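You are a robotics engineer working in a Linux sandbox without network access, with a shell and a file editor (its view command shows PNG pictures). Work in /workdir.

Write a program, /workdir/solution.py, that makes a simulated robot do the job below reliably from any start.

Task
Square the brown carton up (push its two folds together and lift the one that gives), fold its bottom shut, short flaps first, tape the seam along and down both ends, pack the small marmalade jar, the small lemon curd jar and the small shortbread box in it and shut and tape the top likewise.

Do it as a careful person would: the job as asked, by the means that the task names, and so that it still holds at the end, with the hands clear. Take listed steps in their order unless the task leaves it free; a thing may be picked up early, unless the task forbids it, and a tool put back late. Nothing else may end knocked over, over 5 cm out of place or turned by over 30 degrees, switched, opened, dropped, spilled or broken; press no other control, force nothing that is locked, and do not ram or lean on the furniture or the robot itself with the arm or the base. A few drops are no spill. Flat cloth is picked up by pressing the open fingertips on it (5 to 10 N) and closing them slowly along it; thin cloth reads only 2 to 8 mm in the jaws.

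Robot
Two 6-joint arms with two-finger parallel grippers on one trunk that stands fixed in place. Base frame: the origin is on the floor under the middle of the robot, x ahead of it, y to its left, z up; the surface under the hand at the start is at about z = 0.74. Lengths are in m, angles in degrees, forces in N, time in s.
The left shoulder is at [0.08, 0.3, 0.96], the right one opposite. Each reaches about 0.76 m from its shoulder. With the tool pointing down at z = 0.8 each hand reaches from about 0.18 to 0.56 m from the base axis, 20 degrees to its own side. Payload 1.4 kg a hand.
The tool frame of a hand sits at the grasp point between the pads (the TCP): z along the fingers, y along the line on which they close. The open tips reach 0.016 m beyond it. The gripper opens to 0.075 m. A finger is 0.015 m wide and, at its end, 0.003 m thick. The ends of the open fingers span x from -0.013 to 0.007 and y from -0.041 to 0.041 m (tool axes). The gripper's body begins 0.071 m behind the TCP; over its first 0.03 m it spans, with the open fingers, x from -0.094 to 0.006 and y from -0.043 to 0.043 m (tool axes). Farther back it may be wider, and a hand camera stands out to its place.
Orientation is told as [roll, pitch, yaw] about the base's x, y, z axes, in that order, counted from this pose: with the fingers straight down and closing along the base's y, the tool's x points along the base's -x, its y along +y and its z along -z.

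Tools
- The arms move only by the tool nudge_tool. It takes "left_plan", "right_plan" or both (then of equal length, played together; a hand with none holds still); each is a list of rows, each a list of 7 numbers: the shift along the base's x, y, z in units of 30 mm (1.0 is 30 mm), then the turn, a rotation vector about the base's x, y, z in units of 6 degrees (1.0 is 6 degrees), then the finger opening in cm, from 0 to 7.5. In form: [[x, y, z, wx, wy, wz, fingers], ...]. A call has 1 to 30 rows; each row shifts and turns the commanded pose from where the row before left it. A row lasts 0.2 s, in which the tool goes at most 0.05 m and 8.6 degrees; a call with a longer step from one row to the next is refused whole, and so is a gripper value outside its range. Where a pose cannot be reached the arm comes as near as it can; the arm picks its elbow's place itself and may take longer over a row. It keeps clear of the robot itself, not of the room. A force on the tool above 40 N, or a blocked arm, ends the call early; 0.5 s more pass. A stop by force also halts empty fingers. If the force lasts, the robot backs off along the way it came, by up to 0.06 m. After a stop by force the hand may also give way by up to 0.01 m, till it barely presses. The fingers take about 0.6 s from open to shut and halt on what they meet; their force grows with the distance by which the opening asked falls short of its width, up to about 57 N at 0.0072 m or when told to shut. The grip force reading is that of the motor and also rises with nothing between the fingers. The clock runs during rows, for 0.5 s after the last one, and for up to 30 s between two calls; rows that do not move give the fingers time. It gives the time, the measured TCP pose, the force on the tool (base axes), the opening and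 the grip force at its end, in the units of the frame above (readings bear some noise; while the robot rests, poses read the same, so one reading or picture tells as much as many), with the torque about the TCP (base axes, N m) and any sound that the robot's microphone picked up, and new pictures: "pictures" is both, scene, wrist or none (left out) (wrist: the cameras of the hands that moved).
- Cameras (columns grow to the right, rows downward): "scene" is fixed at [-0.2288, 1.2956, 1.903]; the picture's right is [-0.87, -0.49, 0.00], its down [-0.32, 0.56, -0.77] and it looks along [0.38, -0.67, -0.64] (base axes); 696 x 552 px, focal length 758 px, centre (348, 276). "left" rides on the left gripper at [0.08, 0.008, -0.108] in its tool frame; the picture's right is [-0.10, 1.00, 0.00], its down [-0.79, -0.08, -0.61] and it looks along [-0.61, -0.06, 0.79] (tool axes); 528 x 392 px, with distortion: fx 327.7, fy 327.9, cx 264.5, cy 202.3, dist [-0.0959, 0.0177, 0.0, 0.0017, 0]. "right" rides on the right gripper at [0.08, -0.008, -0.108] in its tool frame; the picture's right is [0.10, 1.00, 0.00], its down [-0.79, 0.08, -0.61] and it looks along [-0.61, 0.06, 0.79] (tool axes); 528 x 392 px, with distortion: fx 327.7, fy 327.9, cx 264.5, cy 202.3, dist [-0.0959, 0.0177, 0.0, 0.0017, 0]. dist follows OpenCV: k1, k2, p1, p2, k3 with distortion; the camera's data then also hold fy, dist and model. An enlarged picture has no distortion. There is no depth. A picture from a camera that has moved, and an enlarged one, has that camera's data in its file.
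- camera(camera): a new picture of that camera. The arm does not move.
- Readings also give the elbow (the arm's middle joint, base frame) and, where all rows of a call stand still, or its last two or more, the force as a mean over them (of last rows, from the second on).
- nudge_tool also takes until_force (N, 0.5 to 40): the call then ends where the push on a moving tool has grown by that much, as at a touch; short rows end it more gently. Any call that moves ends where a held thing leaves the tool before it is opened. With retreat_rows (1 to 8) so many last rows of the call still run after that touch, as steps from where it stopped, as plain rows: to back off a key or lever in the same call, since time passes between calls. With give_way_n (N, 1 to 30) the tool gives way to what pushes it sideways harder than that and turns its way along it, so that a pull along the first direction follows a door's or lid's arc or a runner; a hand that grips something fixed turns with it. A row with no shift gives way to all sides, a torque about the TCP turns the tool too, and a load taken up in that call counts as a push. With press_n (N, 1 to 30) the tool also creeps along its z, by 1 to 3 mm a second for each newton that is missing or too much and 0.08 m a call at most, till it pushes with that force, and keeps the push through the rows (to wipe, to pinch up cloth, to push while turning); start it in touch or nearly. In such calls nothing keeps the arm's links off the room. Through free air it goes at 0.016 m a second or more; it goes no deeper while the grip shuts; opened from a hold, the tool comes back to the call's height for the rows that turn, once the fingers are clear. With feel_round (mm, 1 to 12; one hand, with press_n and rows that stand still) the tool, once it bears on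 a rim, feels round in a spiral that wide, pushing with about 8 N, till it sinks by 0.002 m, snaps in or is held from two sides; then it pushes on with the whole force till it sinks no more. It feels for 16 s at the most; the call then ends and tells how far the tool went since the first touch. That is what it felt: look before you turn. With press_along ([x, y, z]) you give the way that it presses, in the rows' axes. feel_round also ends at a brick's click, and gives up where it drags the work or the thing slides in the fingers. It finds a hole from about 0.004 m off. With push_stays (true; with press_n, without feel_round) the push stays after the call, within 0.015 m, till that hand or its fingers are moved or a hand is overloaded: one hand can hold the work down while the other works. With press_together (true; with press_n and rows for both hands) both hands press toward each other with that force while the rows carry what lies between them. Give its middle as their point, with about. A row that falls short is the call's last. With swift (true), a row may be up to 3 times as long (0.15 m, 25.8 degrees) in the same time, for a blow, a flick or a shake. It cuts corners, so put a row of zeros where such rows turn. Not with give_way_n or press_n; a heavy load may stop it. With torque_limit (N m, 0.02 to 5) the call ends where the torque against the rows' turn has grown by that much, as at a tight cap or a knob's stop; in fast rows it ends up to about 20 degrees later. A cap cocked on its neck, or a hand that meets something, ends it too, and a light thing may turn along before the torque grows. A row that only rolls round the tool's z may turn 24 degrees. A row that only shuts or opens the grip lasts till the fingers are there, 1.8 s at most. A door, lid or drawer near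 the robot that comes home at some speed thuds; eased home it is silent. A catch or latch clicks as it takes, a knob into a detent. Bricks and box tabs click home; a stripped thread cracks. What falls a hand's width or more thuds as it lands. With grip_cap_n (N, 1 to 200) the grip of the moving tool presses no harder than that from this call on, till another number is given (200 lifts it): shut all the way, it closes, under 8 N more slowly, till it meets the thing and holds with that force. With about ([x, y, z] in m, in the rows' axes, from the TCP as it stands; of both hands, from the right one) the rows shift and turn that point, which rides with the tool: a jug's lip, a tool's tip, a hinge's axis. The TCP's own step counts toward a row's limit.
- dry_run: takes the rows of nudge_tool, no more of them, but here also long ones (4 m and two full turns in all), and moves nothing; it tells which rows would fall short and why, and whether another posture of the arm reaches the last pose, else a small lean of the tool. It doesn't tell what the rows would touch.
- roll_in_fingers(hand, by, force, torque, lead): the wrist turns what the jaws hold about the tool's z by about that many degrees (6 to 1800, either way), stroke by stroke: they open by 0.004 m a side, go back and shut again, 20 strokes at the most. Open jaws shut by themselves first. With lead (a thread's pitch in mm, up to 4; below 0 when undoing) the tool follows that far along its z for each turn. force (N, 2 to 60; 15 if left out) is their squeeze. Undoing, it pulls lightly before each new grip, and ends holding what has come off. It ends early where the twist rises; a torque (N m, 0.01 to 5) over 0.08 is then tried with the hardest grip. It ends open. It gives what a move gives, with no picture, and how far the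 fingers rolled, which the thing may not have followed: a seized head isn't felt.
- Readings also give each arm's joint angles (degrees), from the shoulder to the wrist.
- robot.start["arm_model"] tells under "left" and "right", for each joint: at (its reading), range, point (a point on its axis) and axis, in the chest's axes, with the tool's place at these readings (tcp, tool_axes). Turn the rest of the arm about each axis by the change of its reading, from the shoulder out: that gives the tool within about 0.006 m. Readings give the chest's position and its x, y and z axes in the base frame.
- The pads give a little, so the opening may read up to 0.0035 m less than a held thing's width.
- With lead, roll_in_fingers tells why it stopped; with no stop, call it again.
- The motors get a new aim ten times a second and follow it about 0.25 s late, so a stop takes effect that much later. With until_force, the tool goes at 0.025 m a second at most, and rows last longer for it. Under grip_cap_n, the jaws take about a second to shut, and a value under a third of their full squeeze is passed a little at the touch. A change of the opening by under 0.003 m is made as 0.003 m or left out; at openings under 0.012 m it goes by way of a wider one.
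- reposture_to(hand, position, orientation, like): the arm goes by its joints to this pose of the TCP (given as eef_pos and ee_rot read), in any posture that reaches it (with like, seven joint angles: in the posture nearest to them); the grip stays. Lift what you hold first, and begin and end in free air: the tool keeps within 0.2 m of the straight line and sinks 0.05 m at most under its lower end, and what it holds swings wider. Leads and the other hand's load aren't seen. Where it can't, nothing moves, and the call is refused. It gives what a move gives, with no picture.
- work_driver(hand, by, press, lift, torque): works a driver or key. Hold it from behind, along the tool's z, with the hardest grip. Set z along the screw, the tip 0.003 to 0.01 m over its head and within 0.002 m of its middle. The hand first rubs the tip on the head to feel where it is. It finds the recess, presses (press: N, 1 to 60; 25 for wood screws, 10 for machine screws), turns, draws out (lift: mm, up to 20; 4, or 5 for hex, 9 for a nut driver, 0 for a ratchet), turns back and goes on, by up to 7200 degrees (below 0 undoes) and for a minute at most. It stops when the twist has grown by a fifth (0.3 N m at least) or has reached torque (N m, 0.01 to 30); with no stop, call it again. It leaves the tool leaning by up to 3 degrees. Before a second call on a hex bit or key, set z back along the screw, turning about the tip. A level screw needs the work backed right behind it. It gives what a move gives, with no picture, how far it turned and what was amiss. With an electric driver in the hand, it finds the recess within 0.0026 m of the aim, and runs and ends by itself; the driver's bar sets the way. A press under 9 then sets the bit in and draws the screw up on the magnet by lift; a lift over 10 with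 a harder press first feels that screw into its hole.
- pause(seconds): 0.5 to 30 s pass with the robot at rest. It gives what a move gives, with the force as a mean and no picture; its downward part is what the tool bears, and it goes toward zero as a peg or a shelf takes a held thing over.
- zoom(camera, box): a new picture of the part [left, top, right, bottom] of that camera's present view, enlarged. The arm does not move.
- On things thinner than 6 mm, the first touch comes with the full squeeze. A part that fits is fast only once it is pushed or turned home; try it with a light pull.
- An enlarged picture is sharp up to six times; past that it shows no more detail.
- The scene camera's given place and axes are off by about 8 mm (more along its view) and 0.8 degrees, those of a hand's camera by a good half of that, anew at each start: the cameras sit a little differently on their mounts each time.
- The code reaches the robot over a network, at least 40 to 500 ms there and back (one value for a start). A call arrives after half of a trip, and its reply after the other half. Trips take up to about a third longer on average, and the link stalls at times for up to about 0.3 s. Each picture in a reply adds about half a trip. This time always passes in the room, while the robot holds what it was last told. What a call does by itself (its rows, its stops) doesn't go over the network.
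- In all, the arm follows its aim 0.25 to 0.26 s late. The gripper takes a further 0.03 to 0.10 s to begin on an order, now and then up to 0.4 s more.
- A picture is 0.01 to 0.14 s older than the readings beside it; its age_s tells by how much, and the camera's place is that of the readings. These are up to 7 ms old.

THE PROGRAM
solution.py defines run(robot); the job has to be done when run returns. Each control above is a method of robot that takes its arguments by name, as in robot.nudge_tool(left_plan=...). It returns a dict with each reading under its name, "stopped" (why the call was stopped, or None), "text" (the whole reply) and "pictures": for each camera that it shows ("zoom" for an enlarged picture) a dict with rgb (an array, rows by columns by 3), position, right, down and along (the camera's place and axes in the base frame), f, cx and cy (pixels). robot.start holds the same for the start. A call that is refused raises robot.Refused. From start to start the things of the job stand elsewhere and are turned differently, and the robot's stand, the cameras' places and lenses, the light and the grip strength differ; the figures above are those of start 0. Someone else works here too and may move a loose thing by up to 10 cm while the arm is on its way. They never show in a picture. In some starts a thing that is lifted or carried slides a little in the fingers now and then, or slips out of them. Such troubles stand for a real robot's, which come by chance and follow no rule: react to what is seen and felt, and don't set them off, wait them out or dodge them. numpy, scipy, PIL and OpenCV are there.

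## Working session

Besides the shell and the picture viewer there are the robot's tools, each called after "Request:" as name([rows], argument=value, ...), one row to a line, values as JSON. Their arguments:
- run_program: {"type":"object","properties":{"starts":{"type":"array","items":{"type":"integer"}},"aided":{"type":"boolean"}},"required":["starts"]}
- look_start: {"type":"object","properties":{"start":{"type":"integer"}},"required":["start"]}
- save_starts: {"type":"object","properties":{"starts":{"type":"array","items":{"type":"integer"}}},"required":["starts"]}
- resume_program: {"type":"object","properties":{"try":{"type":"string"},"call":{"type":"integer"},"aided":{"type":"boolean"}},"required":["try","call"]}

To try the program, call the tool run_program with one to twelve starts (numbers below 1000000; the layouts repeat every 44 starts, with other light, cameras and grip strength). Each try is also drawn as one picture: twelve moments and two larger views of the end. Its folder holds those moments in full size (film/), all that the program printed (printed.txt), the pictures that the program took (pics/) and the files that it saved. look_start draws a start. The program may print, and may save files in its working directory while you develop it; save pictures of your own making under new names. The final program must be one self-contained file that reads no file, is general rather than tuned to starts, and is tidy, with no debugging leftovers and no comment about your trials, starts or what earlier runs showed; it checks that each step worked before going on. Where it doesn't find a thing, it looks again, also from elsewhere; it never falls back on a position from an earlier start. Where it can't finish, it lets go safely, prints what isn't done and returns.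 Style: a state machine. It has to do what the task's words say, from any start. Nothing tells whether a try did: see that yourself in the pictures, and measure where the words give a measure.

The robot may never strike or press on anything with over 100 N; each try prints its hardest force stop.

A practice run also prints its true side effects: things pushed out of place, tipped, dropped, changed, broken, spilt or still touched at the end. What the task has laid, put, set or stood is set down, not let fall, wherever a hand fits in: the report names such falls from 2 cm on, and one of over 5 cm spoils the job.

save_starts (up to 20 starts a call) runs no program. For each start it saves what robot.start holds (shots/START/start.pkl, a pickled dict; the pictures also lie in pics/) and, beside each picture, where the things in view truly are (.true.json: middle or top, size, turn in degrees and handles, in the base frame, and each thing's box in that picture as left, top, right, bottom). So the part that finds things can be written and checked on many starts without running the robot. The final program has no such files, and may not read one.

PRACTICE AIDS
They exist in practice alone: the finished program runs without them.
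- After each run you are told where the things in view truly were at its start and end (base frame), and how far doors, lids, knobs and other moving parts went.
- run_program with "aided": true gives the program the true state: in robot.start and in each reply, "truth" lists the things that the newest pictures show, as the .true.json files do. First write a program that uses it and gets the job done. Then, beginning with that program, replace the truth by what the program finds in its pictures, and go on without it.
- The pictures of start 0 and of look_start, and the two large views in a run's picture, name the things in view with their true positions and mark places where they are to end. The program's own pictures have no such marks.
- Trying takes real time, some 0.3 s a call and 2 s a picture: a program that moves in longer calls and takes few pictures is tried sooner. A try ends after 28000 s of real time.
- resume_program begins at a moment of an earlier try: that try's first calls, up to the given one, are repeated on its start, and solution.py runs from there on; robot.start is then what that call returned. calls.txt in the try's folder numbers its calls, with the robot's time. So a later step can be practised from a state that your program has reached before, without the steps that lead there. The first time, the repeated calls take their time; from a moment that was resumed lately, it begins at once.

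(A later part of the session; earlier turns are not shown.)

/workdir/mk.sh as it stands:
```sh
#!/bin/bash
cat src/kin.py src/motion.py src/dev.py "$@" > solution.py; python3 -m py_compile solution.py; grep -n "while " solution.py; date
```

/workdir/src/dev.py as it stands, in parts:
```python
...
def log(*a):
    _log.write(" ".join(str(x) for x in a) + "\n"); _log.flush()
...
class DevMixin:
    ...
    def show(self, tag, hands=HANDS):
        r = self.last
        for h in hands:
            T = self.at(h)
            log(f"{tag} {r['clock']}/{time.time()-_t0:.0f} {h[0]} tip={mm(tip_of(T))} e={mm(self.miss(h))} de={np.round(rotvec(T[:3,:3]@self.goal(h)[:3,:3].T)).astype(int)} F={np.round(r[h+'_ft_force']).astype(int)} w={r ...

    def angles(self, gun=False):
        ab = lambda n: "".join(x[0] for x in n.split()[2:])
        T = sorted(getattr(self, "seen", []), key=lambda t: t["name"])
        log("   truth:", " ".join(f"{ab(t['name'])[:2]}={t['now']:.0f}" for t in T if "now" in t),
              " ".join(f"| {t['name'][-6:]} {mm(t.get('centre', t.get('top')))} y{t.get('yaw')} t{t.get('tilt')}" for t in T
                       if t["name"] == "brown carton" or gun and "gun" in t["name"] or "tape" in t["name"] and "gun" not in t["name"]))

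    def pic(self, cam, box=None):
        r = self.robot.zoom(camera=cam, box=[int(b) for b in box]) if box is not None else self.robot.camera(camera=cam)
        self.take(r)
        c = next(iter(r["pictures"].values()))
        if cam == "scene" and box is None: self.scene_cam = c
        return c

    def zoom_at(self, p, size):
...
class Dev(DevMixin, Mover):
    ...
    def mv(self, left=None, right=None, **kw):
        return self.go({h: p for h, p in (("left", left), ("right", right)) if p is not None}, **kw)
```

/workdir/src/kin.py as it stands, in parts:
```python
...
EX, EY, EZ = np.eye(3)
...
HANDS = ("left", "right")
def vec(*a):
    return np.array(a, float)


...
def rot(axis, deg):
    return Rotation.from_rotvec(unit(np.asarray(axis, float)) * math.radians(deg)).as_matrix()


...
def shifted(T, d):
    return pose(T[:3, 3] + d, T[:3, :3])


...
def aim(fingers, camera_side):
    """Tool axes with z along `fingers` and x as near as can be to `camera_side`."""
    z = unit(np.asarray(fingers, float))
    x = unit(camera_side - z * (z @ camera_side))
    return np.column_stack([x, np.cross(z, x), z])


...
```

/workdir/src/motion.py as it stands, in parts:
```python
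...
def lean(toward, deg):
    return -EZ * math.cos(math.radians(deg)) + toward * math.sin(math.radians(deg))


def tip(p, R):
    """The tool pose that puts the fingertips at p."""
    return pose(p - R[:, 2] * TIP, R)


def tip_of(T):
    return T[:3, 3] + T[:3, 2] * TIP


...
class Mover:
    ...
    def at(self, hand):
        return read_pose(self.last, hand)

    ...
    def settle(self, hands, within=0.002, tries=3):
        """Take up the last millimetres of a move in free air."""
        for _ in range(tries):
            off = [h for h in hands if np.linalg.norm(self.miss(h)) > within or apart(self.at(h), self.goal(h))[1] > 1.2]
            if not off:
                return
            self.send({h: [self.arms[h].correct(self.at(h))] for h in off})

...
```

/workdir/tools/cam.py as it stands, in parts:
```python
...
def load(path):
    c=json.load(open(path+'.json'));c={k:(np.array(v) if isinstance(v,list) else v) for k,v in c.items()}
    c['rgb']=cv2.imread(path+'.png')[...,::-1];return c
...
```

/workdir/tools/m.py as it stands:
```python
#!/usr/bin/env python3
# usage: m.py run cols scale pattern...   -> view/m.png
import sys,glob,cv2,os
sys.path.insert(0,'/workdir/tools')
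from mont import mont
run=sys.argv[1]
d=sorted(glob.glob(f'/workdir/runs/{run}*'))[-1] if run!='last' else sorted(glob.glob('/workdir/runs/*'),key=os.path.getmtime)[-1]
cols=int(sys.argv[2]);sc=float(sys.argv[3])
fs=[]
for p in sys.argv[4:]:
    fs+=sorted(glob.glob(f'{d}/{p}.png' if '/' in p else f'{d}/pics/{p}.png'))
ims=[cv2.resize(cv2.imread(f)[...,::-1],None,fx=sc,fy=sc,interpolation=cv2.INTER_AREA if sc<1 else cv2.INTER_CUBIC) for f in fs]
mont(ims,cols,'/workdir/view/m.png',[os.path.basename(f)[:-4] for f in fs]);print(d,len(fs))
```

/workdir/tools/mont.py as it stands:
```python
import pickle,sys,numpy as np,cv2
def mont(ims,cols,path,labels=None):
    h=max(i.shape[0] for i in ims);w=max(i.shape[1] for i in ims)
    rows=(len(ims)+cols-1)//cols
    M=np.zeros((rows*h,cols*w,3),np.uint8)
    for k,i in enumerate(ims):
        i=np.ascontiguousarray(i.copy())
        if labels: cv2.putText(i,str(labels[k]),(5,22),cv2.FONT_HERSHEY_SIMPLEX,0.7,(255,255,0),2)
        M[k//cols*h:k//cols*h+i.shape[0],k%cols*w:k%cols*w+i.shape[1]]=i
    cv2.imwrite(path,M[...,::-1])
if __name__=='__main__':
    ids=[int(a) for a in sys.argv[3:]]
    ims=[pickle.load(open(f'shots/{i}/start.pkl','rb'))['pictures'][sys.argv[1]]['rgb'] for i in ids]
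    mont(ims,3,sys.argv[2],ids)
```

View /workdir/start0/pics/000_scene.png

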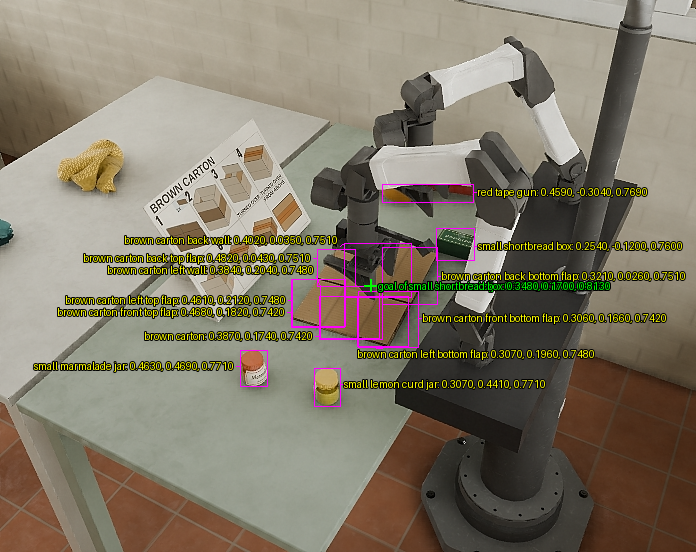

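```bash
cd /workdir; cat runs/014_start17/log.txt; cat runs/013_start17/log.txt; cat runs/012_start5/log.txt; python3 -c "
import json
for t in json.load(open('shots/17/pics/000_scene.true.json')): print(t)
" 2>&1 | head -50; ls shots/17 shots/17/pics
```

```text
touch 5.4/6 l tip=[433 186 742] e=[ 2 -1 12] de=[-2  0  1] F=[-2  1  9] w=0.0
touch 5.4/6 r tip=[ 405 -179  737] e=[6 2 7] de=[ 0 -1  0] F=[-1 -2  8] w=0.0
in 9.8/12 l tip=[431 184 743] e=[ 1 12  1] de=[2 1 1] F=[10  5  0] w=0.0
in 9.8/12 r tip=[ 405 -165  748] e=[ 4 -2  1] de=[ 0 -1  0] F=[-7 -1  4] w=0.0
gap 0.3498322752916335
F8 11.2/14 l tip=[428 147 749] e=[ -2 -24   7] de=[-2  0 -1] F=[ 6  0 -1] w=0.0
F8 11.2/14 r tip=[ 408 -138  758] e=[ 8 25 11] de=[ 5 -2  1] F=[-6 -1  4] w=0.0
gap 0.28613738352144286
   truth: bb=0 bt=0 bw=178 fb=0 ft=0 lb=0 lt=0 lw=2 rw=2 | carton [417  48 744] y-94.0 t1
lift 13.0/18 l tip=[427 146 750] e=[ -2 -25   8] de=[-3  0 -1] F=[ 5  1 -2] w=0.0
lift 13.0/18 r tip=[ 404 -138  772] e=[ 4 25  5] de=[5 0 1] F=[-1 -1 -6] w=0.0
gap 0.2850114013540512
   truth: bb=0 bt=0 bw=178 fb=0 ft=0 lb=0 lt=0 lw=2 | carton [417  47 744] y-94.0 t1
touch 5.4/5 l tip=[434 189 741] e=[ 3  1 11] de=[0 0 1] F=[-6  0 11] w=0.0
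touch 5.4/5 r tip=[ 403 -179  737] e=[4 2 7] de=[ 1 -1  0] F=[ 0 -2  8] w=0.0
in 9.7/11 l tip=[435 178 742] e=[6 6 1] de=[ 0 -1  1] F=[4 6 6] w=0.0
in 9.7/11 r tip=[ 400 -164  741] e=[ 0 -1 -3] de=[0 0 0] F=[ 6 -2 -4] w=0.0
gap 0.3433719519805056
F6 11.5/16 l tip=[434 172 743] e=[5 1 2] de=[-1  0  1] F=[3 9 7] w=0.0
F6 11.5/16 r tip=[ 401 -160  741] e=[ 0  3 -2] de=[0 0 0] F=[ 5 -6 -6] w=0.0
gap 0.3335395912458271
F12 12.7/19 l tip=[434 171 743] e=[ 4 -1  2] de=[-1  0  1] F=[ 5 16  8] w=0.0
F12 12.7/19 r tip=[ 401 -158  744] e=[1 5 0] de=[ 0 -1  0] F=[  7 -11  -6] w=0.0
gap 0.33002392447347656
F18 13.8/20 l tip=[434 169 743] e=[ 4 -3  2] de=[-1  0  1] F=[ 4 20  6] w=0.0
F18 13.8/20 r tip=[ 402 -156  745] e=[1 7 1] de=[ 0 -1  0] F=[  4 -17   0] w=0.0
gap 0.3266495781744937
   truth: bb=0 bt=0 bw=178 fb=0 ft=0 lb=0 lt=0 lw=2 | carton [425  76 742] y-95.0 t0
lift 16.3/27 l tip=[433 167 744] e=[ 3 -5  3] de=[-1  0  1] F=[ 2 19  7] w=0.0
lift 16.3/27 r tip=[ 402 -156  776] e=[1 7 2] de=[0 0 0] F=[ -2 -15  -4] w=0.0
gap 0.3247148824871135
   truth: bb=0 bt=0 bw=178 fb=0 ft=0 lb=0 lt=0 lw=2 | carton [425  75 752] y-95.0 t6
above 3.4 l tip=[440 142 870] e=[-6  1  0] de=[0 1 0] F=[-13   0  -1] w=0.0
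above 3.4 r tip=[ 327 -221  868] e=[-2  0 -2] de=[-1  1  0] F=[-1  1  5] w=0.0
above 4.8 l tip=[441 140 768] e=[-5 -1 -2] de=[-1  1  0] F=[0 1 2] w=0.0
above 4.8 r tip=[ 321 -218  772] e=[-7  2  2] de=[1 1 0] F=[1 0 4] w=0.0
settled 7.2 l tip=[447 140 771] e=[ 1 -1  1] de=[0 0 0] F=[-1  1 -5] w=0.0
settled 7.2 r tip=[ 327 -218  771] e=[-2  2  1] de=[0 0 0] F=[-6  0  2] w=0.0
touch 9.2 l tip=[452 140 748] e=[ 6 -1 20] de=[-1  0  0] F=[-14   2  10] w=0.0
touch 9.2 r tip=[ 328 -218  740] e=[-1  3 12] de=[ 2  0 -1] F=[-3 -9 17] w=0.0
up 10.5 l tip=[446 140 750] e=[ 0 -1 -3] de=[-1  0  0] F=[13  2 -4] w=0.0
up 10.5 r tip=[ 328 -215  746] e=[0 5 2] de=[2 0 0] F=[ 4 -2 -6] w=0.0
up 12.8 l tip=[447 141 753] e=[0 0 1] de=[0 0 0] F=[11  1 -4] w=0.0
up 12.8 r tip=[ 329 -221  744] e=[1 0 0] de=[0 0 0] F=[-6  1  3] w=0.0
in 14.2 l tip=[442 124 754] e=[2 2 2] de=[0 0 0] F=[13  2 -5] w=0.0
in 14.2 r tip=[ 337 -203  742] e=[ 2 -2 -1] de=[ 0 -1  0] F=[-6  0  4] w=0.0
   truth: bb=0 bt=0 bw=178 fb=0 ft=0 lb=0 lt=0 lw=2 | carton [409  26 742] y-108.0 t0
in2 15.7 l tip=[448 122 754] e=[ 8  0 11] de=[-1 -1  0] F=[-15   3   8] w=0.0
in2 15.7 r tip=[ 338 -201  741] e=[ -2 -14  -3] de=[-2  1 -2] F=[ -8 -10   9] w=0.0
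   truth: bb=0 bt=0 bw=178 fb=0 ft=0 lb=0 lt=0 lw=2 | carton [412  26 742] y-109.0 t0
a10 17.2 l tip=[450 124 754] e=[11  2 12] de=[-1 -1  1] F=[-5  4  6] w=0.0
a10 17.2 r tip=[ 335 -195  750] e=[ -7 -15 -11] de=[-4  2 -1] F=[ 0 -8 -6] w=0.0
   truth: bb=0 bt=0 bw=178 fb=0 ft=0 lb=0 lt=0 lw=2 | carton [414  29 744] y-110.0 t1
a30 19.6 l tip=[453 128 754] e=[13  5 11] de=[ 0 -1  1] F=[-4  5  7] w=0.0
a30 19.6 r tip=[ 336 -189  779] e=[-11 -25 -19] de=[-7  3 -2] F=[ -3 -10  -6] w=0.0
   truth: bb=0 bt=0 bw=178 fb=0 ft=0 lb=0 lt=0 lw=2 | carton [415  33 753] y-110.0 t6
a60 22.7 l tip=[462 142 754] e=[22 20 11] de=[ 0 -2  3] F=[ 1 12  9] w=0.0
a60 22.7 r tip=[ 337 -165  803] e=[-23 -43 -36] de=[-11   6  -3] F=[ -7 -18  -4] w=0.0
   truth: bb=0 bt=0 bw=178 fb=0 ft=0 lb=0 lt=0 lw=2 | carton [423  49 759] y-112.0 t10
a90 25.8 l tip=[487 164 753] e=[47 42 10] de=[ 4 -8  4] F=[ 4 16 10] w=0.0
a90 25.8 r tip=[ 327 -123  795] e=[-51 -55 -59] de=[-14  15  -5] F=[-17 -23   7] w=0.0
   truth: bb=0 bt=0 bw=178 fb=0 ft=0 lb=0 lt=0 lw=2 | carton [439  77 757] y-119.0 t9
a110 28.1 l tip=[518 173 751] e=[78 51  9] de=[  5 -16   4] F=[ 7 16  9] w=0.0
a110 28.1 r tip=[318 -91 770] e=[-72 -60 -77] de=[-17  20  -4] F=[-18 -20   6] w=0.0
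   truth: bb=0 bt=0 bw=178 fb=0 ft=0 lb=0 lt=0 lw=2 | carton [461  93 749] y-128.0 t5
rel 31.2 l tip=[479 110 767] e=[ 39 -12  24] de=[ -4 -10   0] F=[-2 -1  7] w=0.0
rel 31.2 r tip=[ 352 -146  843] e=[-1 -1 -4] de=[0 1 0] F=[ 4  1 -5] w=0.0
   truth: bb=0 bt=0 bw=178 fb=0 ft=0 lb=0 lt=0 lw=2 | carton [449  50 774] y-116.0 t19
   truth: bb=0 bt=0 bw=178 fb=0 ft=0 lb=0 lt=0 lw=2 | carton [448  49 774] y-117.0 t19
time_s
things
shots/17:
pics
start.pkl

shots/17/pics:
000_left.json
000_left.png
000_left.true.json
000_right.json
000_right.png
000_right.true.json
000_scene.json
000_scene.png
000_scene.true.json
```

```bash
cd /workdir; cat > exp/e5.py <<'EOF'
def run(robot):
    d=Dev(robot)
    c=d.truth['carton']; u=rot(EZ,c['yaw'])@EX; w=np.cross(EZ,u); C=vec(c['centre'][0],c['centre'][1],0.74)
    log(d.truth['carton back wall']); log(d.truth['carton left wall']); log(c)
    LF=C-0.1*u; H=C+0.1*u
    RL=aim(lean(u,35),-w); RR=aim(lean(-u,30),-w)
    L0=tip(LF-0.012*u+EZ*0.02,RL); R0=tip(H+0.155*u+EZ*0.02,RR)
    d.mv(left=[shifted(L0,EZ*0.1),L0],right=[shifted(R0,EZ*0.1),R0],grip=0,free=True)
    d.settle(HANDS,0.003,1)
    d.mv(left=shifted(L0,-EZ*0.028),right=shifted(R0,-EZ*0.028),step=0.008); d.show('touch')
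    z={h:tip_of(d.at(h))[2] for h in HANDS}
    gap=lambda: (tip_of(d.at('right'))-tip_of(d.at('left')))@u
    L2=tip(LF-0.012*u+EZ*(z['left']-0.74),RL)
    for up in (0.008,0.006,0.010):
        R1=tip(H+0.155*u+EZ*(z['right']-0.74+up),RR)
        d.mv(left=(L2,-EZ*5),right=[shifted(R1,EZ*0.01),R1],step=0.01); d.settle(['right'],0.001,3); d.show('set')
        R2=shifted(R1,-u*0.033)
        d.mv(right=R2,step=0.006); d.show('in')
        d.pic('right',[150,80,380,250])
        g0=gap(); log('gap',g0)
        opened=False
        for F in (10,20,30):
            d.mv(left=(L2,u*(F-3)-EZ*5),right=(R2,-u*F)); d.show(f'F{F}'); log('gap',gap())
            if gap()<g0-0.015-F*0.0007: opened=True; break
        d.pic('right',[150,80,380,250]); d.pic('left',[150,80,380,250]); d.angles()
        d.mv(right=(shifted(R2,EZ*0.02),-u*F),step=0.006); d.show('lift'); log('gap',gap()); d.zoom_at(H,0.5); d.angles()
        if opened or gap()<g0-0.02-F*0.0007: break
        d.mv(left=[(L2,u*(F-3)-EZ*5),(L2,-EZ*5)],right=[(R2,-u*F),R2],step=0.01)
EOF
./mk.sh exp/e5.py
```

```text
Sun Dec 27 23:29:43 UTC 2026
```

Request:
run_program(starts=[17], aided=true)

```text
start 17: the program ran to its end; ended at 49 s after 42 calls; force stops 0; side effects: none; picture: runs/015_start17/film.png
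truly, at the start (base frame, m): brown carton middle [0.421, 0.073, 0.742], turned -95.0 degrees; small marmalade jar middle [0.397, 0.376, 0.771], turned 36.0 degrees; brown carton inside top [0.382, 0.076, 0.813], turned -95.0 degrees; small lemon curd jar middle [0.524, 0.442, 0.771], turned 104.0 degrees; small shortbread box middle [0.574, -0.13, 0.76], turned 68.0 degrees; brown carton back bottom flap middle [0.329, -0.06, 0.751], turned to 0.0 degrees (shut 90.0, open 0.0); brown carton left bottom flap middle [0.346, 0.109, 0.748], turned to 0.0 degrees (shut 90.0, open 0.0); brown carton back wall middle [0.41, -0.067, 0.751], turned to 178.0 degrees (shut 90.0, open 0.0); brown carton front bottom flap middle [0.34, 0.079, 0.742], turned to 0.0 degrees (shut 90.0, open 0.0); brown carton left wall middle [0.424, 0.103, 0.748], turned to 2.0 degrees (shut 90.0, open 0.0); brown carton back top flap middle [0.491, -0.073, 0.751], turned to 0.0 degrees (shut 90.0, open 0.0); brown carton left top flap middle [0.501, 0.097, 0.748], turned to 0.0 degrees (shut 90.0, open 0.0); brown carton front top flap middle [0.502, 0.066, 0.742], turned to 0.0 degrees (shut 90.0, open 0.0); red tape gun middle [0.532, -0.289, 0.769], turned 3.0 degrees
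truly, at the end (base frame, m): brown carton middle [0.423, 0.037, 0.742], turned -87.0 degrees; small marmalade jar middle [0.397, 0.376, 0.771], turned 36.0 degrees; brown carton inside top [0.383, 0.035, 0.813], turned -87.0 degrees; small lemon curd jar middle [0.524, 0.442, 0.771], turned 104.0 degrees; small shortbread box middle [0.586, -0.137, 0.76], turned 81.0 degrees; brown carton back wall middle [0.43, -0.102, 0.751], turned to 178.0 degrees (shut 90.0, open 0.0); brown carton left wall middle [0.421, 0.067, 0.748], turned to 2.0 degrees (shut 90.0, open 0.0); brown carton back bottom flap middle [0.349, -0.107, 0.751], turned to 0.0 degrees (shut 90.0, open 0.0); brown carton left top flap middle [0.499, 0.072, 0.748], turned to 0.0 degrees (shut 90.0, open 0.0); brown carton left bottom flap middle [0.344, 0.063, 0.748], turned to 0.0 degrees (shut 90.0, open 0.0); brown carton back top flap middle [0.512, -0.098, 0.751], turned to 0.0 degrees (shut 90.0, open 0.0); brown carton front top flap middle [0.504, 0.042, 0.742], turned to 0.2 degrees (shut 90.0, open 0.0); brown carton front bottom flap middle [0.342, 0.033, 0.742], turned to 0.1 degrees (shut 90.0, open 0.0); red tape gun middle [0.532, -0.289, 0.769], turned 3.0 degrees; carton leaflet middle [0.8, 0.104, 0.873], turned -92.0 degrees
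truly, parts that move: brown carton back bottom flap turns from 90 (shut) to 0 (open) degrees: 0 at the start, 0 to 0 on the way, 0 at the end; brown carton left bottom flap turns from 90 (shut) to 0 (open) degrees: 0 at the start, 0 to 0 on the way, 0 at the end; brown carton back wall turns from 90 (shut) to 0 (open) degrees: 178 at the start, 168.8 to 178 on the way, 178 at the end; brown carton front bottom flap turns from 90 (shut) to 0 (open) degrees: 0 at the start, 0 to 0.1 on the way, 0.1 at the end; brown carton left wall turns from 90 (shut) to 0 (open) degrees: 2 at the start, 2 to 11.2 on the way, 2 at the end; brown carton back top flap turns from 90 (shut) to 0 (open) degrees: 0 at the start, 0 to 0 on the way, 0 at the end; brown carton left top flap turns from 90 (shut) to 0 (open) degrees: 0 at the start, 0 to 0 on the way, 0 at the end; brown carton front top flap turns from 90 (shut) to 0 (open) degrees: 0 at the start, 0 to 0.2 on the way, 0.2 at the end
```

```bash
cd /workdir; ./L; python3 tools/m.py last 4 0.6 '*zoom*'
```

```text
{'name': 'brown carton back wall', 'centre': [0.41, -0.067, 0.751], 'moves': 'turns', 'axis': [-1.0, 0.08, 0.0], 'pivot': [0.402, -0.166, 0.749], 'now': 178.0, 'shut_open': [90.0, 0.0]}
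{'name': 'brown carton left wall', 'centre': [0.424, 0.103, 0.748], 'moves': 'turns', 'axis': [-1.0, 0.08, 0.0], 'pivot': [0.418, 0.033, 0.749], 'now': 2.0, 'shut_open': [90.0, 0.0]}
{'name': 'brown carton', 'centre': [0.421, 0.073, 0.742], 'size': [0.2, 0.091, 0.004], 'yaw': -95.0, 'tilt': 0, 'foot_top_z': [0.74, 0.743]}
touch 5.6/5 l tip=[433 186 741] e=[2 1 9] de=[0 0 1] F=[-5  0 10] w=0.0
touch 5.6/5 r tip=[ 405 -181  737] e=[6 0 5] de=[ 0 -2  0] F=[-1 -2  8] w=0.0
set 8.9/10 l tip=[432 187 742] e=[1 2 1] de=[0 0 1] F=[ 2 -1  2] w=0.0
set 8.9/10 r tip=[ 399 -180  745] e=[1 1 0] de=[0 0 0] F=[-8  0  1] w=0.0
in 11.0/12 l tip=[432 187 742] e=[1 2 1] de=[0 0 1] F=[ 4 -1  2] w=0.0
in 11.0/12 r tip=[ 408 -153  747] e=[ 6 -5  1] de=[-1 -1  0] F=[-8 -3  4] w=0.0
gap 0.34021689149420703
F10 12.8/16 l tip=[430 184 743] e=[-1  0  2] de=[0 1 1] F=[2 7 5] w=0.0
F10 12.8/16 r tip=[ 411 -148  747] e=[10  0  2] de=[-1 -2 -1] F=[ -9 -13   4] w=0.0
gap 0.3332443545389071
F20 14.2/20 l tip=[429 182 744] e=[-2 -3  2] de=[-1  1  1] F=[ 0 16  2] w=0.0
F20 14.2/20 r tip=[ 414 -145  748] e=[12  3  3] de=[ 0 -2  0] F=[ -7 -20   2] w=0.0
gap 0.3271253718007105
F30 15.7/23 l tip=[428 179 745] e=[-3 -5  4] de=[-1  1  1] F=[ 2 25  2] w=0.0
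F30 15.7/23 r tip=[ 416 -142  749] e=[15  6  4] de=[ 1 -3  0] F=[ -7 -28   1] w=0.0
gap 0.3214204464174018
   truth: bb=0 bt=0 bw=178 fb=0 ft=0 lb=0 lt=0 lw=2 | carton [424  88 742] y-93.0 t0
lift 17.7/28 l tip=[427 180 745] e=[-3 -5  4] de=[-1  1  1] F=[ 4 25  3] w=0.0
lift 17.7/28 r tip=[ 418 -140  770] e=[16  8  5] de=[ 1 -3  0] F=[ -4 -28  -2] w=0.0
gap 0.31909536304979125
   truth: bb=0 bt=0 bw=169 fb=0 ft=0 lb=0 lt=0 lw=11 | carton [424  88 742] y-93.0 t0
set 25.6/44 l tip=[430 189 742] e=[0 4 0] de=[1 0 1] F=[4 0 2] w=0.0
set 25.6/44 r tip=[ 399 -182  742] e=[ 1 -1 -1] de=[0 0 0] F=[ 2  1 -1] w=0.0
in 27.5/48 l tip=[430 189 742] e=[0 4 0] de=[1 0 1] F=[3 0 2] w=0.0
in 27.5/48 r tip=[ 406 -150  744] e=[ 5 -2  0] de=[ 0 -1 -1] F=[-7 -2  3] w=0.0
gap 0.3395627215836912
F10 29.2/52 l tip=[430 186 743] e=[-1  1  1] de=[0 1 1] F=[2 6 4] w=0.0
F10 29.2/52 r tip=[ 409 -147  745] e=[8 1 2] de=[ 0 -2  0] F=[-10 -12   5] w=0.0
gap 0.3333733765727578
F20 30.7/55 l tip=[428 183 744] e=[-3 -1  3] de=[0 1 1] F=[ 0 15  3] w=0.0
F20 30.7/55 r tip=[ 410 -144  746] e=[8 4 3] de=[ 0 -2  0] F=[ -9 -20   4] w=0.0
gap 0.3277383357489488
F30 32.2/58 l tip=[427 180 745] e=[-3 -4  4] de=[0 1 1] F=[ 7 25  3] w=0.0
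F30 32.2/58 r tip=[ 410 -142  747] e=[9 6 4] de=[ 1 -2  0] F=[ -8 -29   4] w=0.0
gap 0.32244127312735815
   truth: bb=0 bt=0 bw=178 fb=0 ft=0 lb=0 lt=0 lw=2 | carton [427  89 742] y-91.0 t0
lift 34.2/64 l tip=[427 181 745] e=[-3 -4  4] de=[0 1 1] F=[ 7 26  1] w=0.0
lift 34.2/64 r tip=[ 410 -139  768] e=[9 9 5] de=[ 2 -2  0] F=[ -3 -28  -2] w=0.0
gap 0.32028901118325576
   truth: bb=0 bt=0 bw=169 fb=0 ft=0 lb=0 lt=0 lw=11 | carton [427  89 742] y-91.0 t0
set 41.9/79 l tip=[430 189 742] e=[0 5 1] de=[1 0 1] F=[4 0 2] w=0.0
set 41.9/79 r tip=[ 399 -182  746] e=[ 1 -1 -1] de=[0 0 0] F=[2 2 3] w=0.0
in 43.7/82 l tip=[430 190 742] e=[0 5 1] de=[1 0 1] F=[ 4 -1  3] w=0.0
in 43.7/83 r tip=[ 406 -148  749] e=[4 1 2] de=[ 0 -1  0] F=[-9 -3  4] w=0.0
gap 0.3380978873000559
F10 45.5/87 l tip=[429 186 743] e=[-2  2  2] de=[1 1 1] F=[2 3 0] w=0.0
F10 45.5/87 r tip=[ 407 -141  752] e=[6 8 5] de=[ 1 -1 -1] F=[-6 -5  2] w=0.0
gap 0.32768177400457316
F20 47.0/90 l tip=[416 138 760] e=[-15 -47  19] de=[-8  3 -1] F=[-2  0  2] w=0.0
F20 47.0/90 r tip=[412 -78 785] e=[11 70 38] de=[15 -3  4] F=[-7 -3  3] w=0.0
gap 0.21528896005577028
   truth: bb=0 bt=0 bw=178 fb=0 ft=0 lb=0 lt=0 lw=2 | carton [423  37 742] y-87.0 t0
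lift 49.0/93 l tip=[416 136 762] e=[-15 -48  21] de=[-9  3 -1] F=[-1  0  2] w=0.0
lift 49.0/93 r tip=[407 -78 800] e=[ 6 71 33] de=[15 -2  4] F=[-1 -1 -5] w=0.0
gap 0.21363772758588484
   truth: bb=0 bt=0 bw=178 fb=0 ft=0 lb=0 lt=0 lw=2 | carton [423  37 742] y-87.0 t0
/workdir/runs/015_start17 12
```

View /workdir/view/m.png

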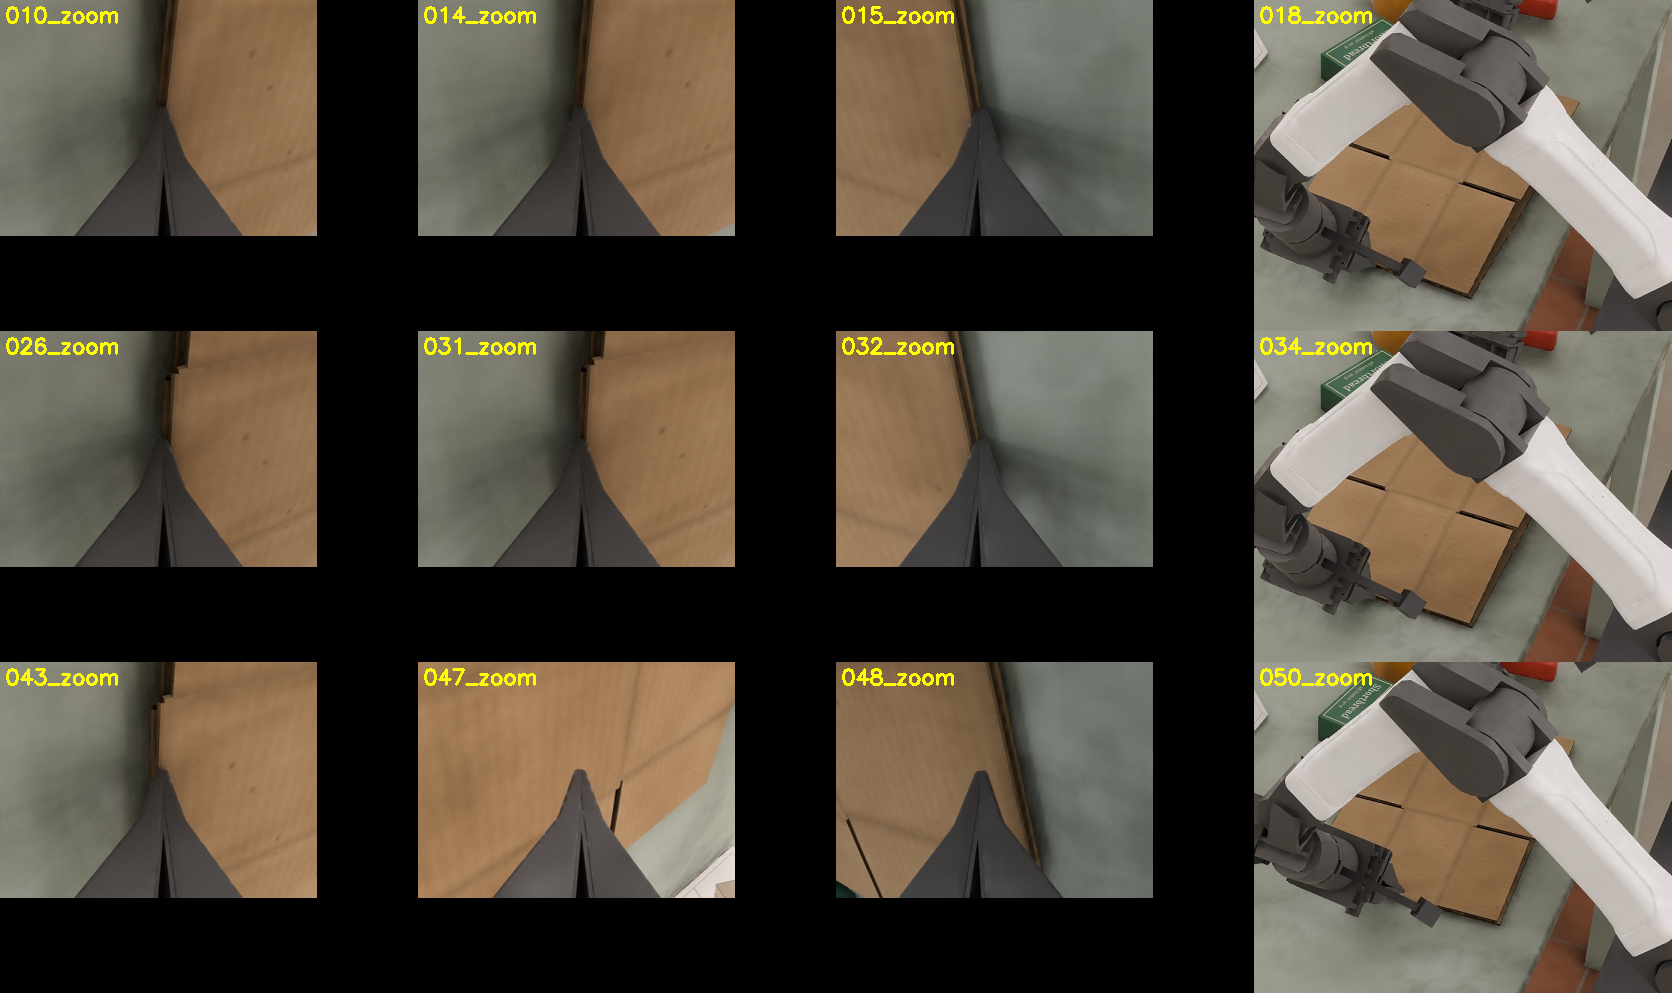

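```bash
cd /workdir
cat > exp/e6.py <<'EOF'
def run(robot):
    d=Dev(robot)
    c=d.truth['carton']; u=rot(EZ,c['yaw'])@EX; w=np.cross(EZ,u); C=vec(c['centre'][0],c['centre'][1],0.74)
    LF=C-0.1*u; H=C+0.1*u
    RL=aim(lean(u,40),-w); RR=aim(lean(-u,30),-w)
    L0=tip(LF-0.012*u+EZ*0.02,RL); R0=tip(H+0.155*u+EZ*0.02,RR)
    d.mv(left=[shifted(L0,EZ*0.1),L0],right=[shifted(R0,EZ*0.1),R0],grip=0,free=True)
    d.settle(HANDS,0.003,1)
    d.mv(left=shifted(L0,-EZ*0.028),right=shifted(R0,-EZ*0.028),step=0.008); d.show('touch')
    z={h:tip_of(d.at(h))[2] for h in HANDS}
    gap=lambda: (tip_of(d.at('right'))-tip_of(d.at('left')))@u
    L2=tip(LF-0.012*u+EZ*(z['left']-0.74),RL)
    up=0.005
    R1=tip(H+0.155*u+EZ*(z['right']-0.74+up),RR)
    d.mv(left=(L2,-EZ*5),right=[shifted(R1,EZ*0.01),R1],step=0.01); d.settle(['right'],0.001,3); d.show('set')
    R2=shifted(R1,-u*0.033)
    d.mv(right=R2,step=0.006); d.show('in')
    F=24
    d.mv(left=(L2,u*(F-3)-EZ*5),right=(R2,-u*F)); d.show(f'F{F}'); log('gap',gap())
    def arc(th,r=0.14): return shifted(R2,u*(r*math.cos(math.radians(th))-0.14)+EZ*r*math.sin(math.radians(th)))
    d.mv(right=(arc(8),-u*F),step=0.006); d.show('lift'); log('gap',gap()); d.zoom_at(H,0.5); d.angles()
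    d.mv(left=(L2,u*9-EZ*5),right=(arc(16),-u*12),step=0.006); d.show('16'); d.zoom_at(H,0.5); d.angles()
    d.mv(left=(L2,u*3-EZ*5),right=[(arc(24),-u*6),(arc(32),-u*3)],step=0.008); d.show('32'); d.pic('right'); d.angles()
    d.mv(left=(L2,-EZ*5),right=[arc(42,0.135),arc(52,0.128),arc(62,0.12)],step=0.012); d.show('62'); d.pic('right'); d.angles()
    last=62
    for top in (90,105,120):
        d.mv(right=[arc(a,0.12) for a in np.linspace(last,top,4)[1:]],step=0.012); d.show(f'{top}'); d.zoom_at(C,0.5); d.angles()
        d.mv(right=[arc(a,0.12) for a in np.linspace(top,62,4)[1:]],step=0.012); d.show(f'back'); d.zoom_at(C,0.5); d.angles()
    d.mv(left=[shifted(L2,-u*0.02+EZ*0.02),shifted(L2,-u*0.06+EZ*0.15)],right=[shifted(arc(62,0.12),u*0.05),shifted(arc(62,0.12),u*0.1+EZ*0.05)])
    d.zoom_at(C,0.5); d.angles()
    robot.pause(seconds=10)
    d.zoom_at(C,0.5); d.angles()
EOF
./mk.sh exp/e6.py
```

```text
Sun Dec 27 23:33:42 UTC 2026
```

Request:
run_program(starts=[17], aided=true)

```text
start 17: the program ran to its end; ended at 52 s after 33 calls; force stops 0; side effects: none; picture: runs/016_start17/film.png
truly, at the start (base frame, m): brown carton middle [0.421, 0.073, 0.742], turned -95.0 degrees; small marmalade jar middle [0.397, 0.376, 0.771], turned 36.0 degrees; brown carton inside top [0.382, 0.076, 0.813], turned -95.0 degrees; small lemon curd jar middle [0.524, 0.442, 0.771], turned 104.0 degrees; small shortbread box middle [0.574, -0.13, 0.76], turned 68.0 degrees; brown carton back bottom flap middle [0.329, -0.06, 0.751], turned to 0.0 degrees (shut 90.0, open 0.0); brown carton left bottom flap middle [0.346, 0.109, 0.748], turned to 0.0 degrees (shut 90.0, open 0.0); brown carton back wall middle [0.41, -0.067, 0.751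], turned to 178.0 degrees (shut 90.0, open 0.0); brown carton front bottom flap middle [0.34, 0.079, 0.742], turned to 0.0 degrees (shut 90.0, open 0.0); brown carton left wall middle [0.424, 0.103, 0.748], turned to 2.0 degrees (shut 90.0, open 0.0); brown carton back top flap middle [0.491, -0.073, 0.751], turned to 0.0 degrees (shut 90.0, open 0.0); brown carton left top flap middle [0.501, 0.097, 0.748], turned to 0.0 degrees (shut 90.0, open 0.0); brown carton front top flap middle [0.502, 0.066, 0.742], turned to 0.0 degrees (shut 90.0, open 0.0); red tape gun middle [0.532, -0.289, 0.769], turned 3.0 degrees
truly, at the end (base frame, m): brown carton middle [0.428, 0.115, 0.742], turned -96.0 degrees; small marmalade jar middle [0.397, 0.376, 0.771], turned 36.0 degrees; brown carton inside top [0.388, 0.12, 0.814], turned -96.0 degrees; small lemon curd jar middle [0.524, 0.442, 0.771], turned 104.0 degrees; small shortbread box middle [0.574, -0.13, 0.76], turned 68.0 degrees; brown carton left wall middle [0.431, 0.145, 0.748], turned to 2.0 degrees (shut 90.0, open 0.0); brown carton left bottom flap middle [0.354, 0.154, 0.748], turned to 0.2 degrees (shut 90.0, open 0.0); brown carton right wall middle [0.409, -0.054, 0.744], turned to 2.0 degrees (shut 90.0, open 0.0); brown carton left top flap middle [0.508, 0.137, 0.748], turned to -0.2 degrees (shut 90.0, open 0.0); brown carton right top flap middle [0.486, -0.062, 0.744], turned to 0.1 degrees (shut 90.0, open 0.0); brown carton back wall middle [0.412, -0.024, 0.751], turned to 178.0 degrees (shut 90.0, open 0.0); brown carton right bottom flap middle [0.332, -0.045, 0.744], turned to -0.0 degrees (shut 90.0, open 0.0); brown carton front bottom flap middle [0.347, 0.124, 0.742], turned to -0.0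 degrees (shut 90.0, open 0.0); brown carton front top flap middle [0.509, 0.106, 0.742], turned to 0.5 degrees (shut 90.0, open 0.0); brown carton back top flap middle [0.493, -0.033, 0.75], turned to 0.2 degrees (shut 90.0, open 0.0); brown carton back bottom flap middle [0.332, -0.015, 0.75], turned to 0.3 degrees (shut 90.0, open 0.0)
truly, parts that move: brown carton back bottom flap turns from 90 (shut) to 0 (open) degrees: 0 at the start, 0 to 0.3 on the way, 0.3 at the end; brown carton left bottom flap turns from 90 (shut) to 0 (open) degrees: 0 at the start, 0 to 0.2 on the way, 0.2 at the end; brown carton back wall turns from 90 (shut) to 0 (open) degrees: 178 at the start, 178 to 178 on the way, 178 at the end; brown carton front bottom flap turns from 90 (shut) to 0 (open) degrees: 0 at the start, 0 to 0.1 on the way, -0 at the end; brown carton left wall turns from 90 (shut) to 0 (open) degrees: 2 at the start, 2 to 2 on the way, 2 at the end; brown carton back top flap turns from 90 (shut) to 0 (open) degrees: 0 at the start, 0 to 0.2 on the way, 0.2 at the end; brown carton left top flap turns from 90 (shut) to 0 (open) degrees: 0 at the start, -0.3 to 0 on the way, -0.2 at the end; brown carton front top flap turns from 90 (shut) to 0 (open) degrees: 0 at the start, 0 to 0.7 on the way, 0.5 at the end
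```

```bash
cd /workdir; ./L; python3 tools/m.py last 4 0.6 '0[1-9]*'
```

```text
touch 5.4/8 l tip=[433 184 742] e=[ 3 -1 10] de=[-2  0  1] F=[-11   0   8] w=0.0
touch 5.4/8 r tip=[ 405 -181  737] e=[6 0 5] de=[ 0 -1  0] F=[ 0 -2  8] w=0.0
set 9.8/14 l tip=[433 184 743] e=[2 0 1] de=[-1  0  1] F=[0 0 1] w=0.0
set 9.8/14 r tip=[ 403 -181  744] e=[4 0 2] de=[ 1 -1  0] F=[-6  1  4] w=0.0
in 11.6/17 l tip=[433 184 743] e=[2 0 1] de=[-1  0  1] F=[0 1 1] w=0.0
in 11.6/17 r tip=[ 403 -154  739] e=[ 2 -6 -3] de=[-1  0 -1] F=[-8 -4  4] w=0.0
F24 13.9/22 l tip=[431 180 745] e=[ 1 -5  3] de=[-2  1  1] F=[-4 18  0] w=0.0
F24 13.9/22 r tip=[ 407 -145  741] e=[ 5  3 -1] de=[ 0 -1  0] F=[ -9 -24   2] w=0.0
gap 0.3258314450760015
lift 15.4/25 l tip=[432 180 745] e=[ 1 -5  3] de=[-2  1  1] F=[-2 18  0] w=0.0
lift 15.4/25 r tip=[ 407 -144  759] e=[ 5  2 -2] de=[ 0 -1  0] F=[ -4 -23  -5] w=0.0
gap 0.32512457765212255
   truth: bb=0 bt=0 bw=178 fb=0 ft=-0 lb=0 lt=0 lw=2 | carton [425  87 748] y-95.0 t3
16 17.1/30 l tip=[433 183 744] e=[ 2 -1  2] de=[-1  0  1] F=[3 9 0] w=0.0
16 17.1/30 r tip=[ 405 -145  778] e=[ 3 -3 -3] de=[0 0 0] F=[ -2 -14  -5] w=0.0
   truth: bb=0 bt=0 bw=178 fb=0 ft=-0 lb=0 lt=0 lw=2 | carton [424  87 754] y-95.0 t6
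32 19.3/35 l tip=[434 185 744] e=[3 0 1] de=[-1  0  1] F=[0 4 1] w=0.0
32 19.3/35 r tip=[ 403 -142  808] e=[ -1 -15  -9] de=[-3  1 -1] F=[-1 -8 -5] w=0.0
   truth: bb=0 bt=0 bw=178 fb=0 ft=-0 lb=0 lt=0 lw=2 rb=0 rw=2 | carton [423  89 762] y-96.0 t11
62 21.6/40 l tip=[435 193 743] e=[4 8 1] de=[1 0 1] F=[1 3 3] w=0.0
62 21.6/40 r tip=[ 401 -128  828] e=[ -8 -63 -20] de=[-13   2  -2] F=[-10 -18   2] w=0.0
   truth: bb=0 bt=0 bw=178 fb=0 ft=0 lb=0 lt=0 lw=2 rb=0 rw=2 | carton [423  97 768] y-96.0 t14
90 23.8/47 l tip=[436 205 743] e=[ 5 21  0] de=[3 0 2] F=[-1  7  3] w=0.0
90 23.8/47 r tip=[ 401 -110  836] e=[ -13 -102  -26] de=[-20   4  -2] F=[-13 -25   4] w=0.0
   truth: bb=0 bt=0 bw=178 fb=0 ft=1 lb=0 lt=-0 lw=2 rb=0 rw=2 | carton [424 112 770] y-96.0 t16
back 25.9/52 l tip=[436 208 742] e=[ 6 23  0] de=[3 0 2] F=[-1  6  4] w=0.0
back 25.9/52 r tip=[ 394 -113  825] e=[-15 -48 -23] de=[-11   4  -1] F=[ 9 -7  2] w=0.0
   truth: bb=0 bt=0 bw=178 fb=0 ft=1 lb=0 lt=-0 lw=2 rb=0 rw=2 | carton [422 113 767] y-97.0 t14
105 28.6/58 l tip=[439 222 742] e=[ 8 38  0] de=[ 6 -1  2] F=[-2 10  6] w=0.0
105 28.6/58 r tip=[397 -93 828] e=[ -20 -115  -30] de=[-24   6  -2] F=[-14 -28   6] w=0.0
   truth: bb=0 bt=0 bw=178 fb=0 ft=1 lb=0 lt=-0 lw=2 rb=0 rw=2 | carton [425 130 767] y-98.0 t14
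back 31.4/63 l tip=[440 224 742] e=[ 9 40  0] de=[ 7 -1  2] F=[-1 10  5] w=0.0
back 31.4/63 r tip=[399 -95 829] e=[-10 -30 -19] de=[-7  3 -1] F=[10 -3 -1] w=0.0
   truth: bb=0 bt=0 bw=178 fb=0 ft=1 lb=0 lt=-0 lw=2 rb=0 rw=2 | carton [426 131 769] y-97.0 t15
120 34.8/70 l tip=[444 238 742] e=[13 54  0] de=[ 9 -2  3] F=[ 0 14  9] w=0.0
120 34.8/70 r tip=[404 -80 806] e=[ -15 -131  -40] de=[-27   5  -2] F=[-14 -30   3] w=0.0
   truth: bb=0 bt=0 bw=178 fb=0 ft=1 lb=0 lt=-0 lw=2 rb=0 rw=2 | carton [431 145 761] y-97.0 t10
back 38.1/78 l tip=[444 239 742] e=[14 54  0] de=[ 9 -2  3] F=[-2 14  8] w=0.0
back 38.1/78 r tip=[403 -78 835] e=[ -6 -14 -13] de=[-4  2  0] F=[10  0 -1] w=0.0
   truth: bb=0 bt=0 bw=178 fb=0 ft=1 lb=0 lt=-0 lw=2 rb=0 rw=2 | carton [430 147 770] y-97.0 t16
   truth: bb=0 bt=0 bw=178 fb=-0 ft=0 lb=0 lt=-0 lw=2 rb=-0 rw=2 | carton [428 115 742] y-96.0 t0
   truth: bb=0 bt=0 bw=178 fb=-0 ft=0 lb=0 lt=-0 lw=2 rb=-0 rw=2 | carton [428 115 742] y-96.0 t0
/workdir/runs/016_start17 12
```

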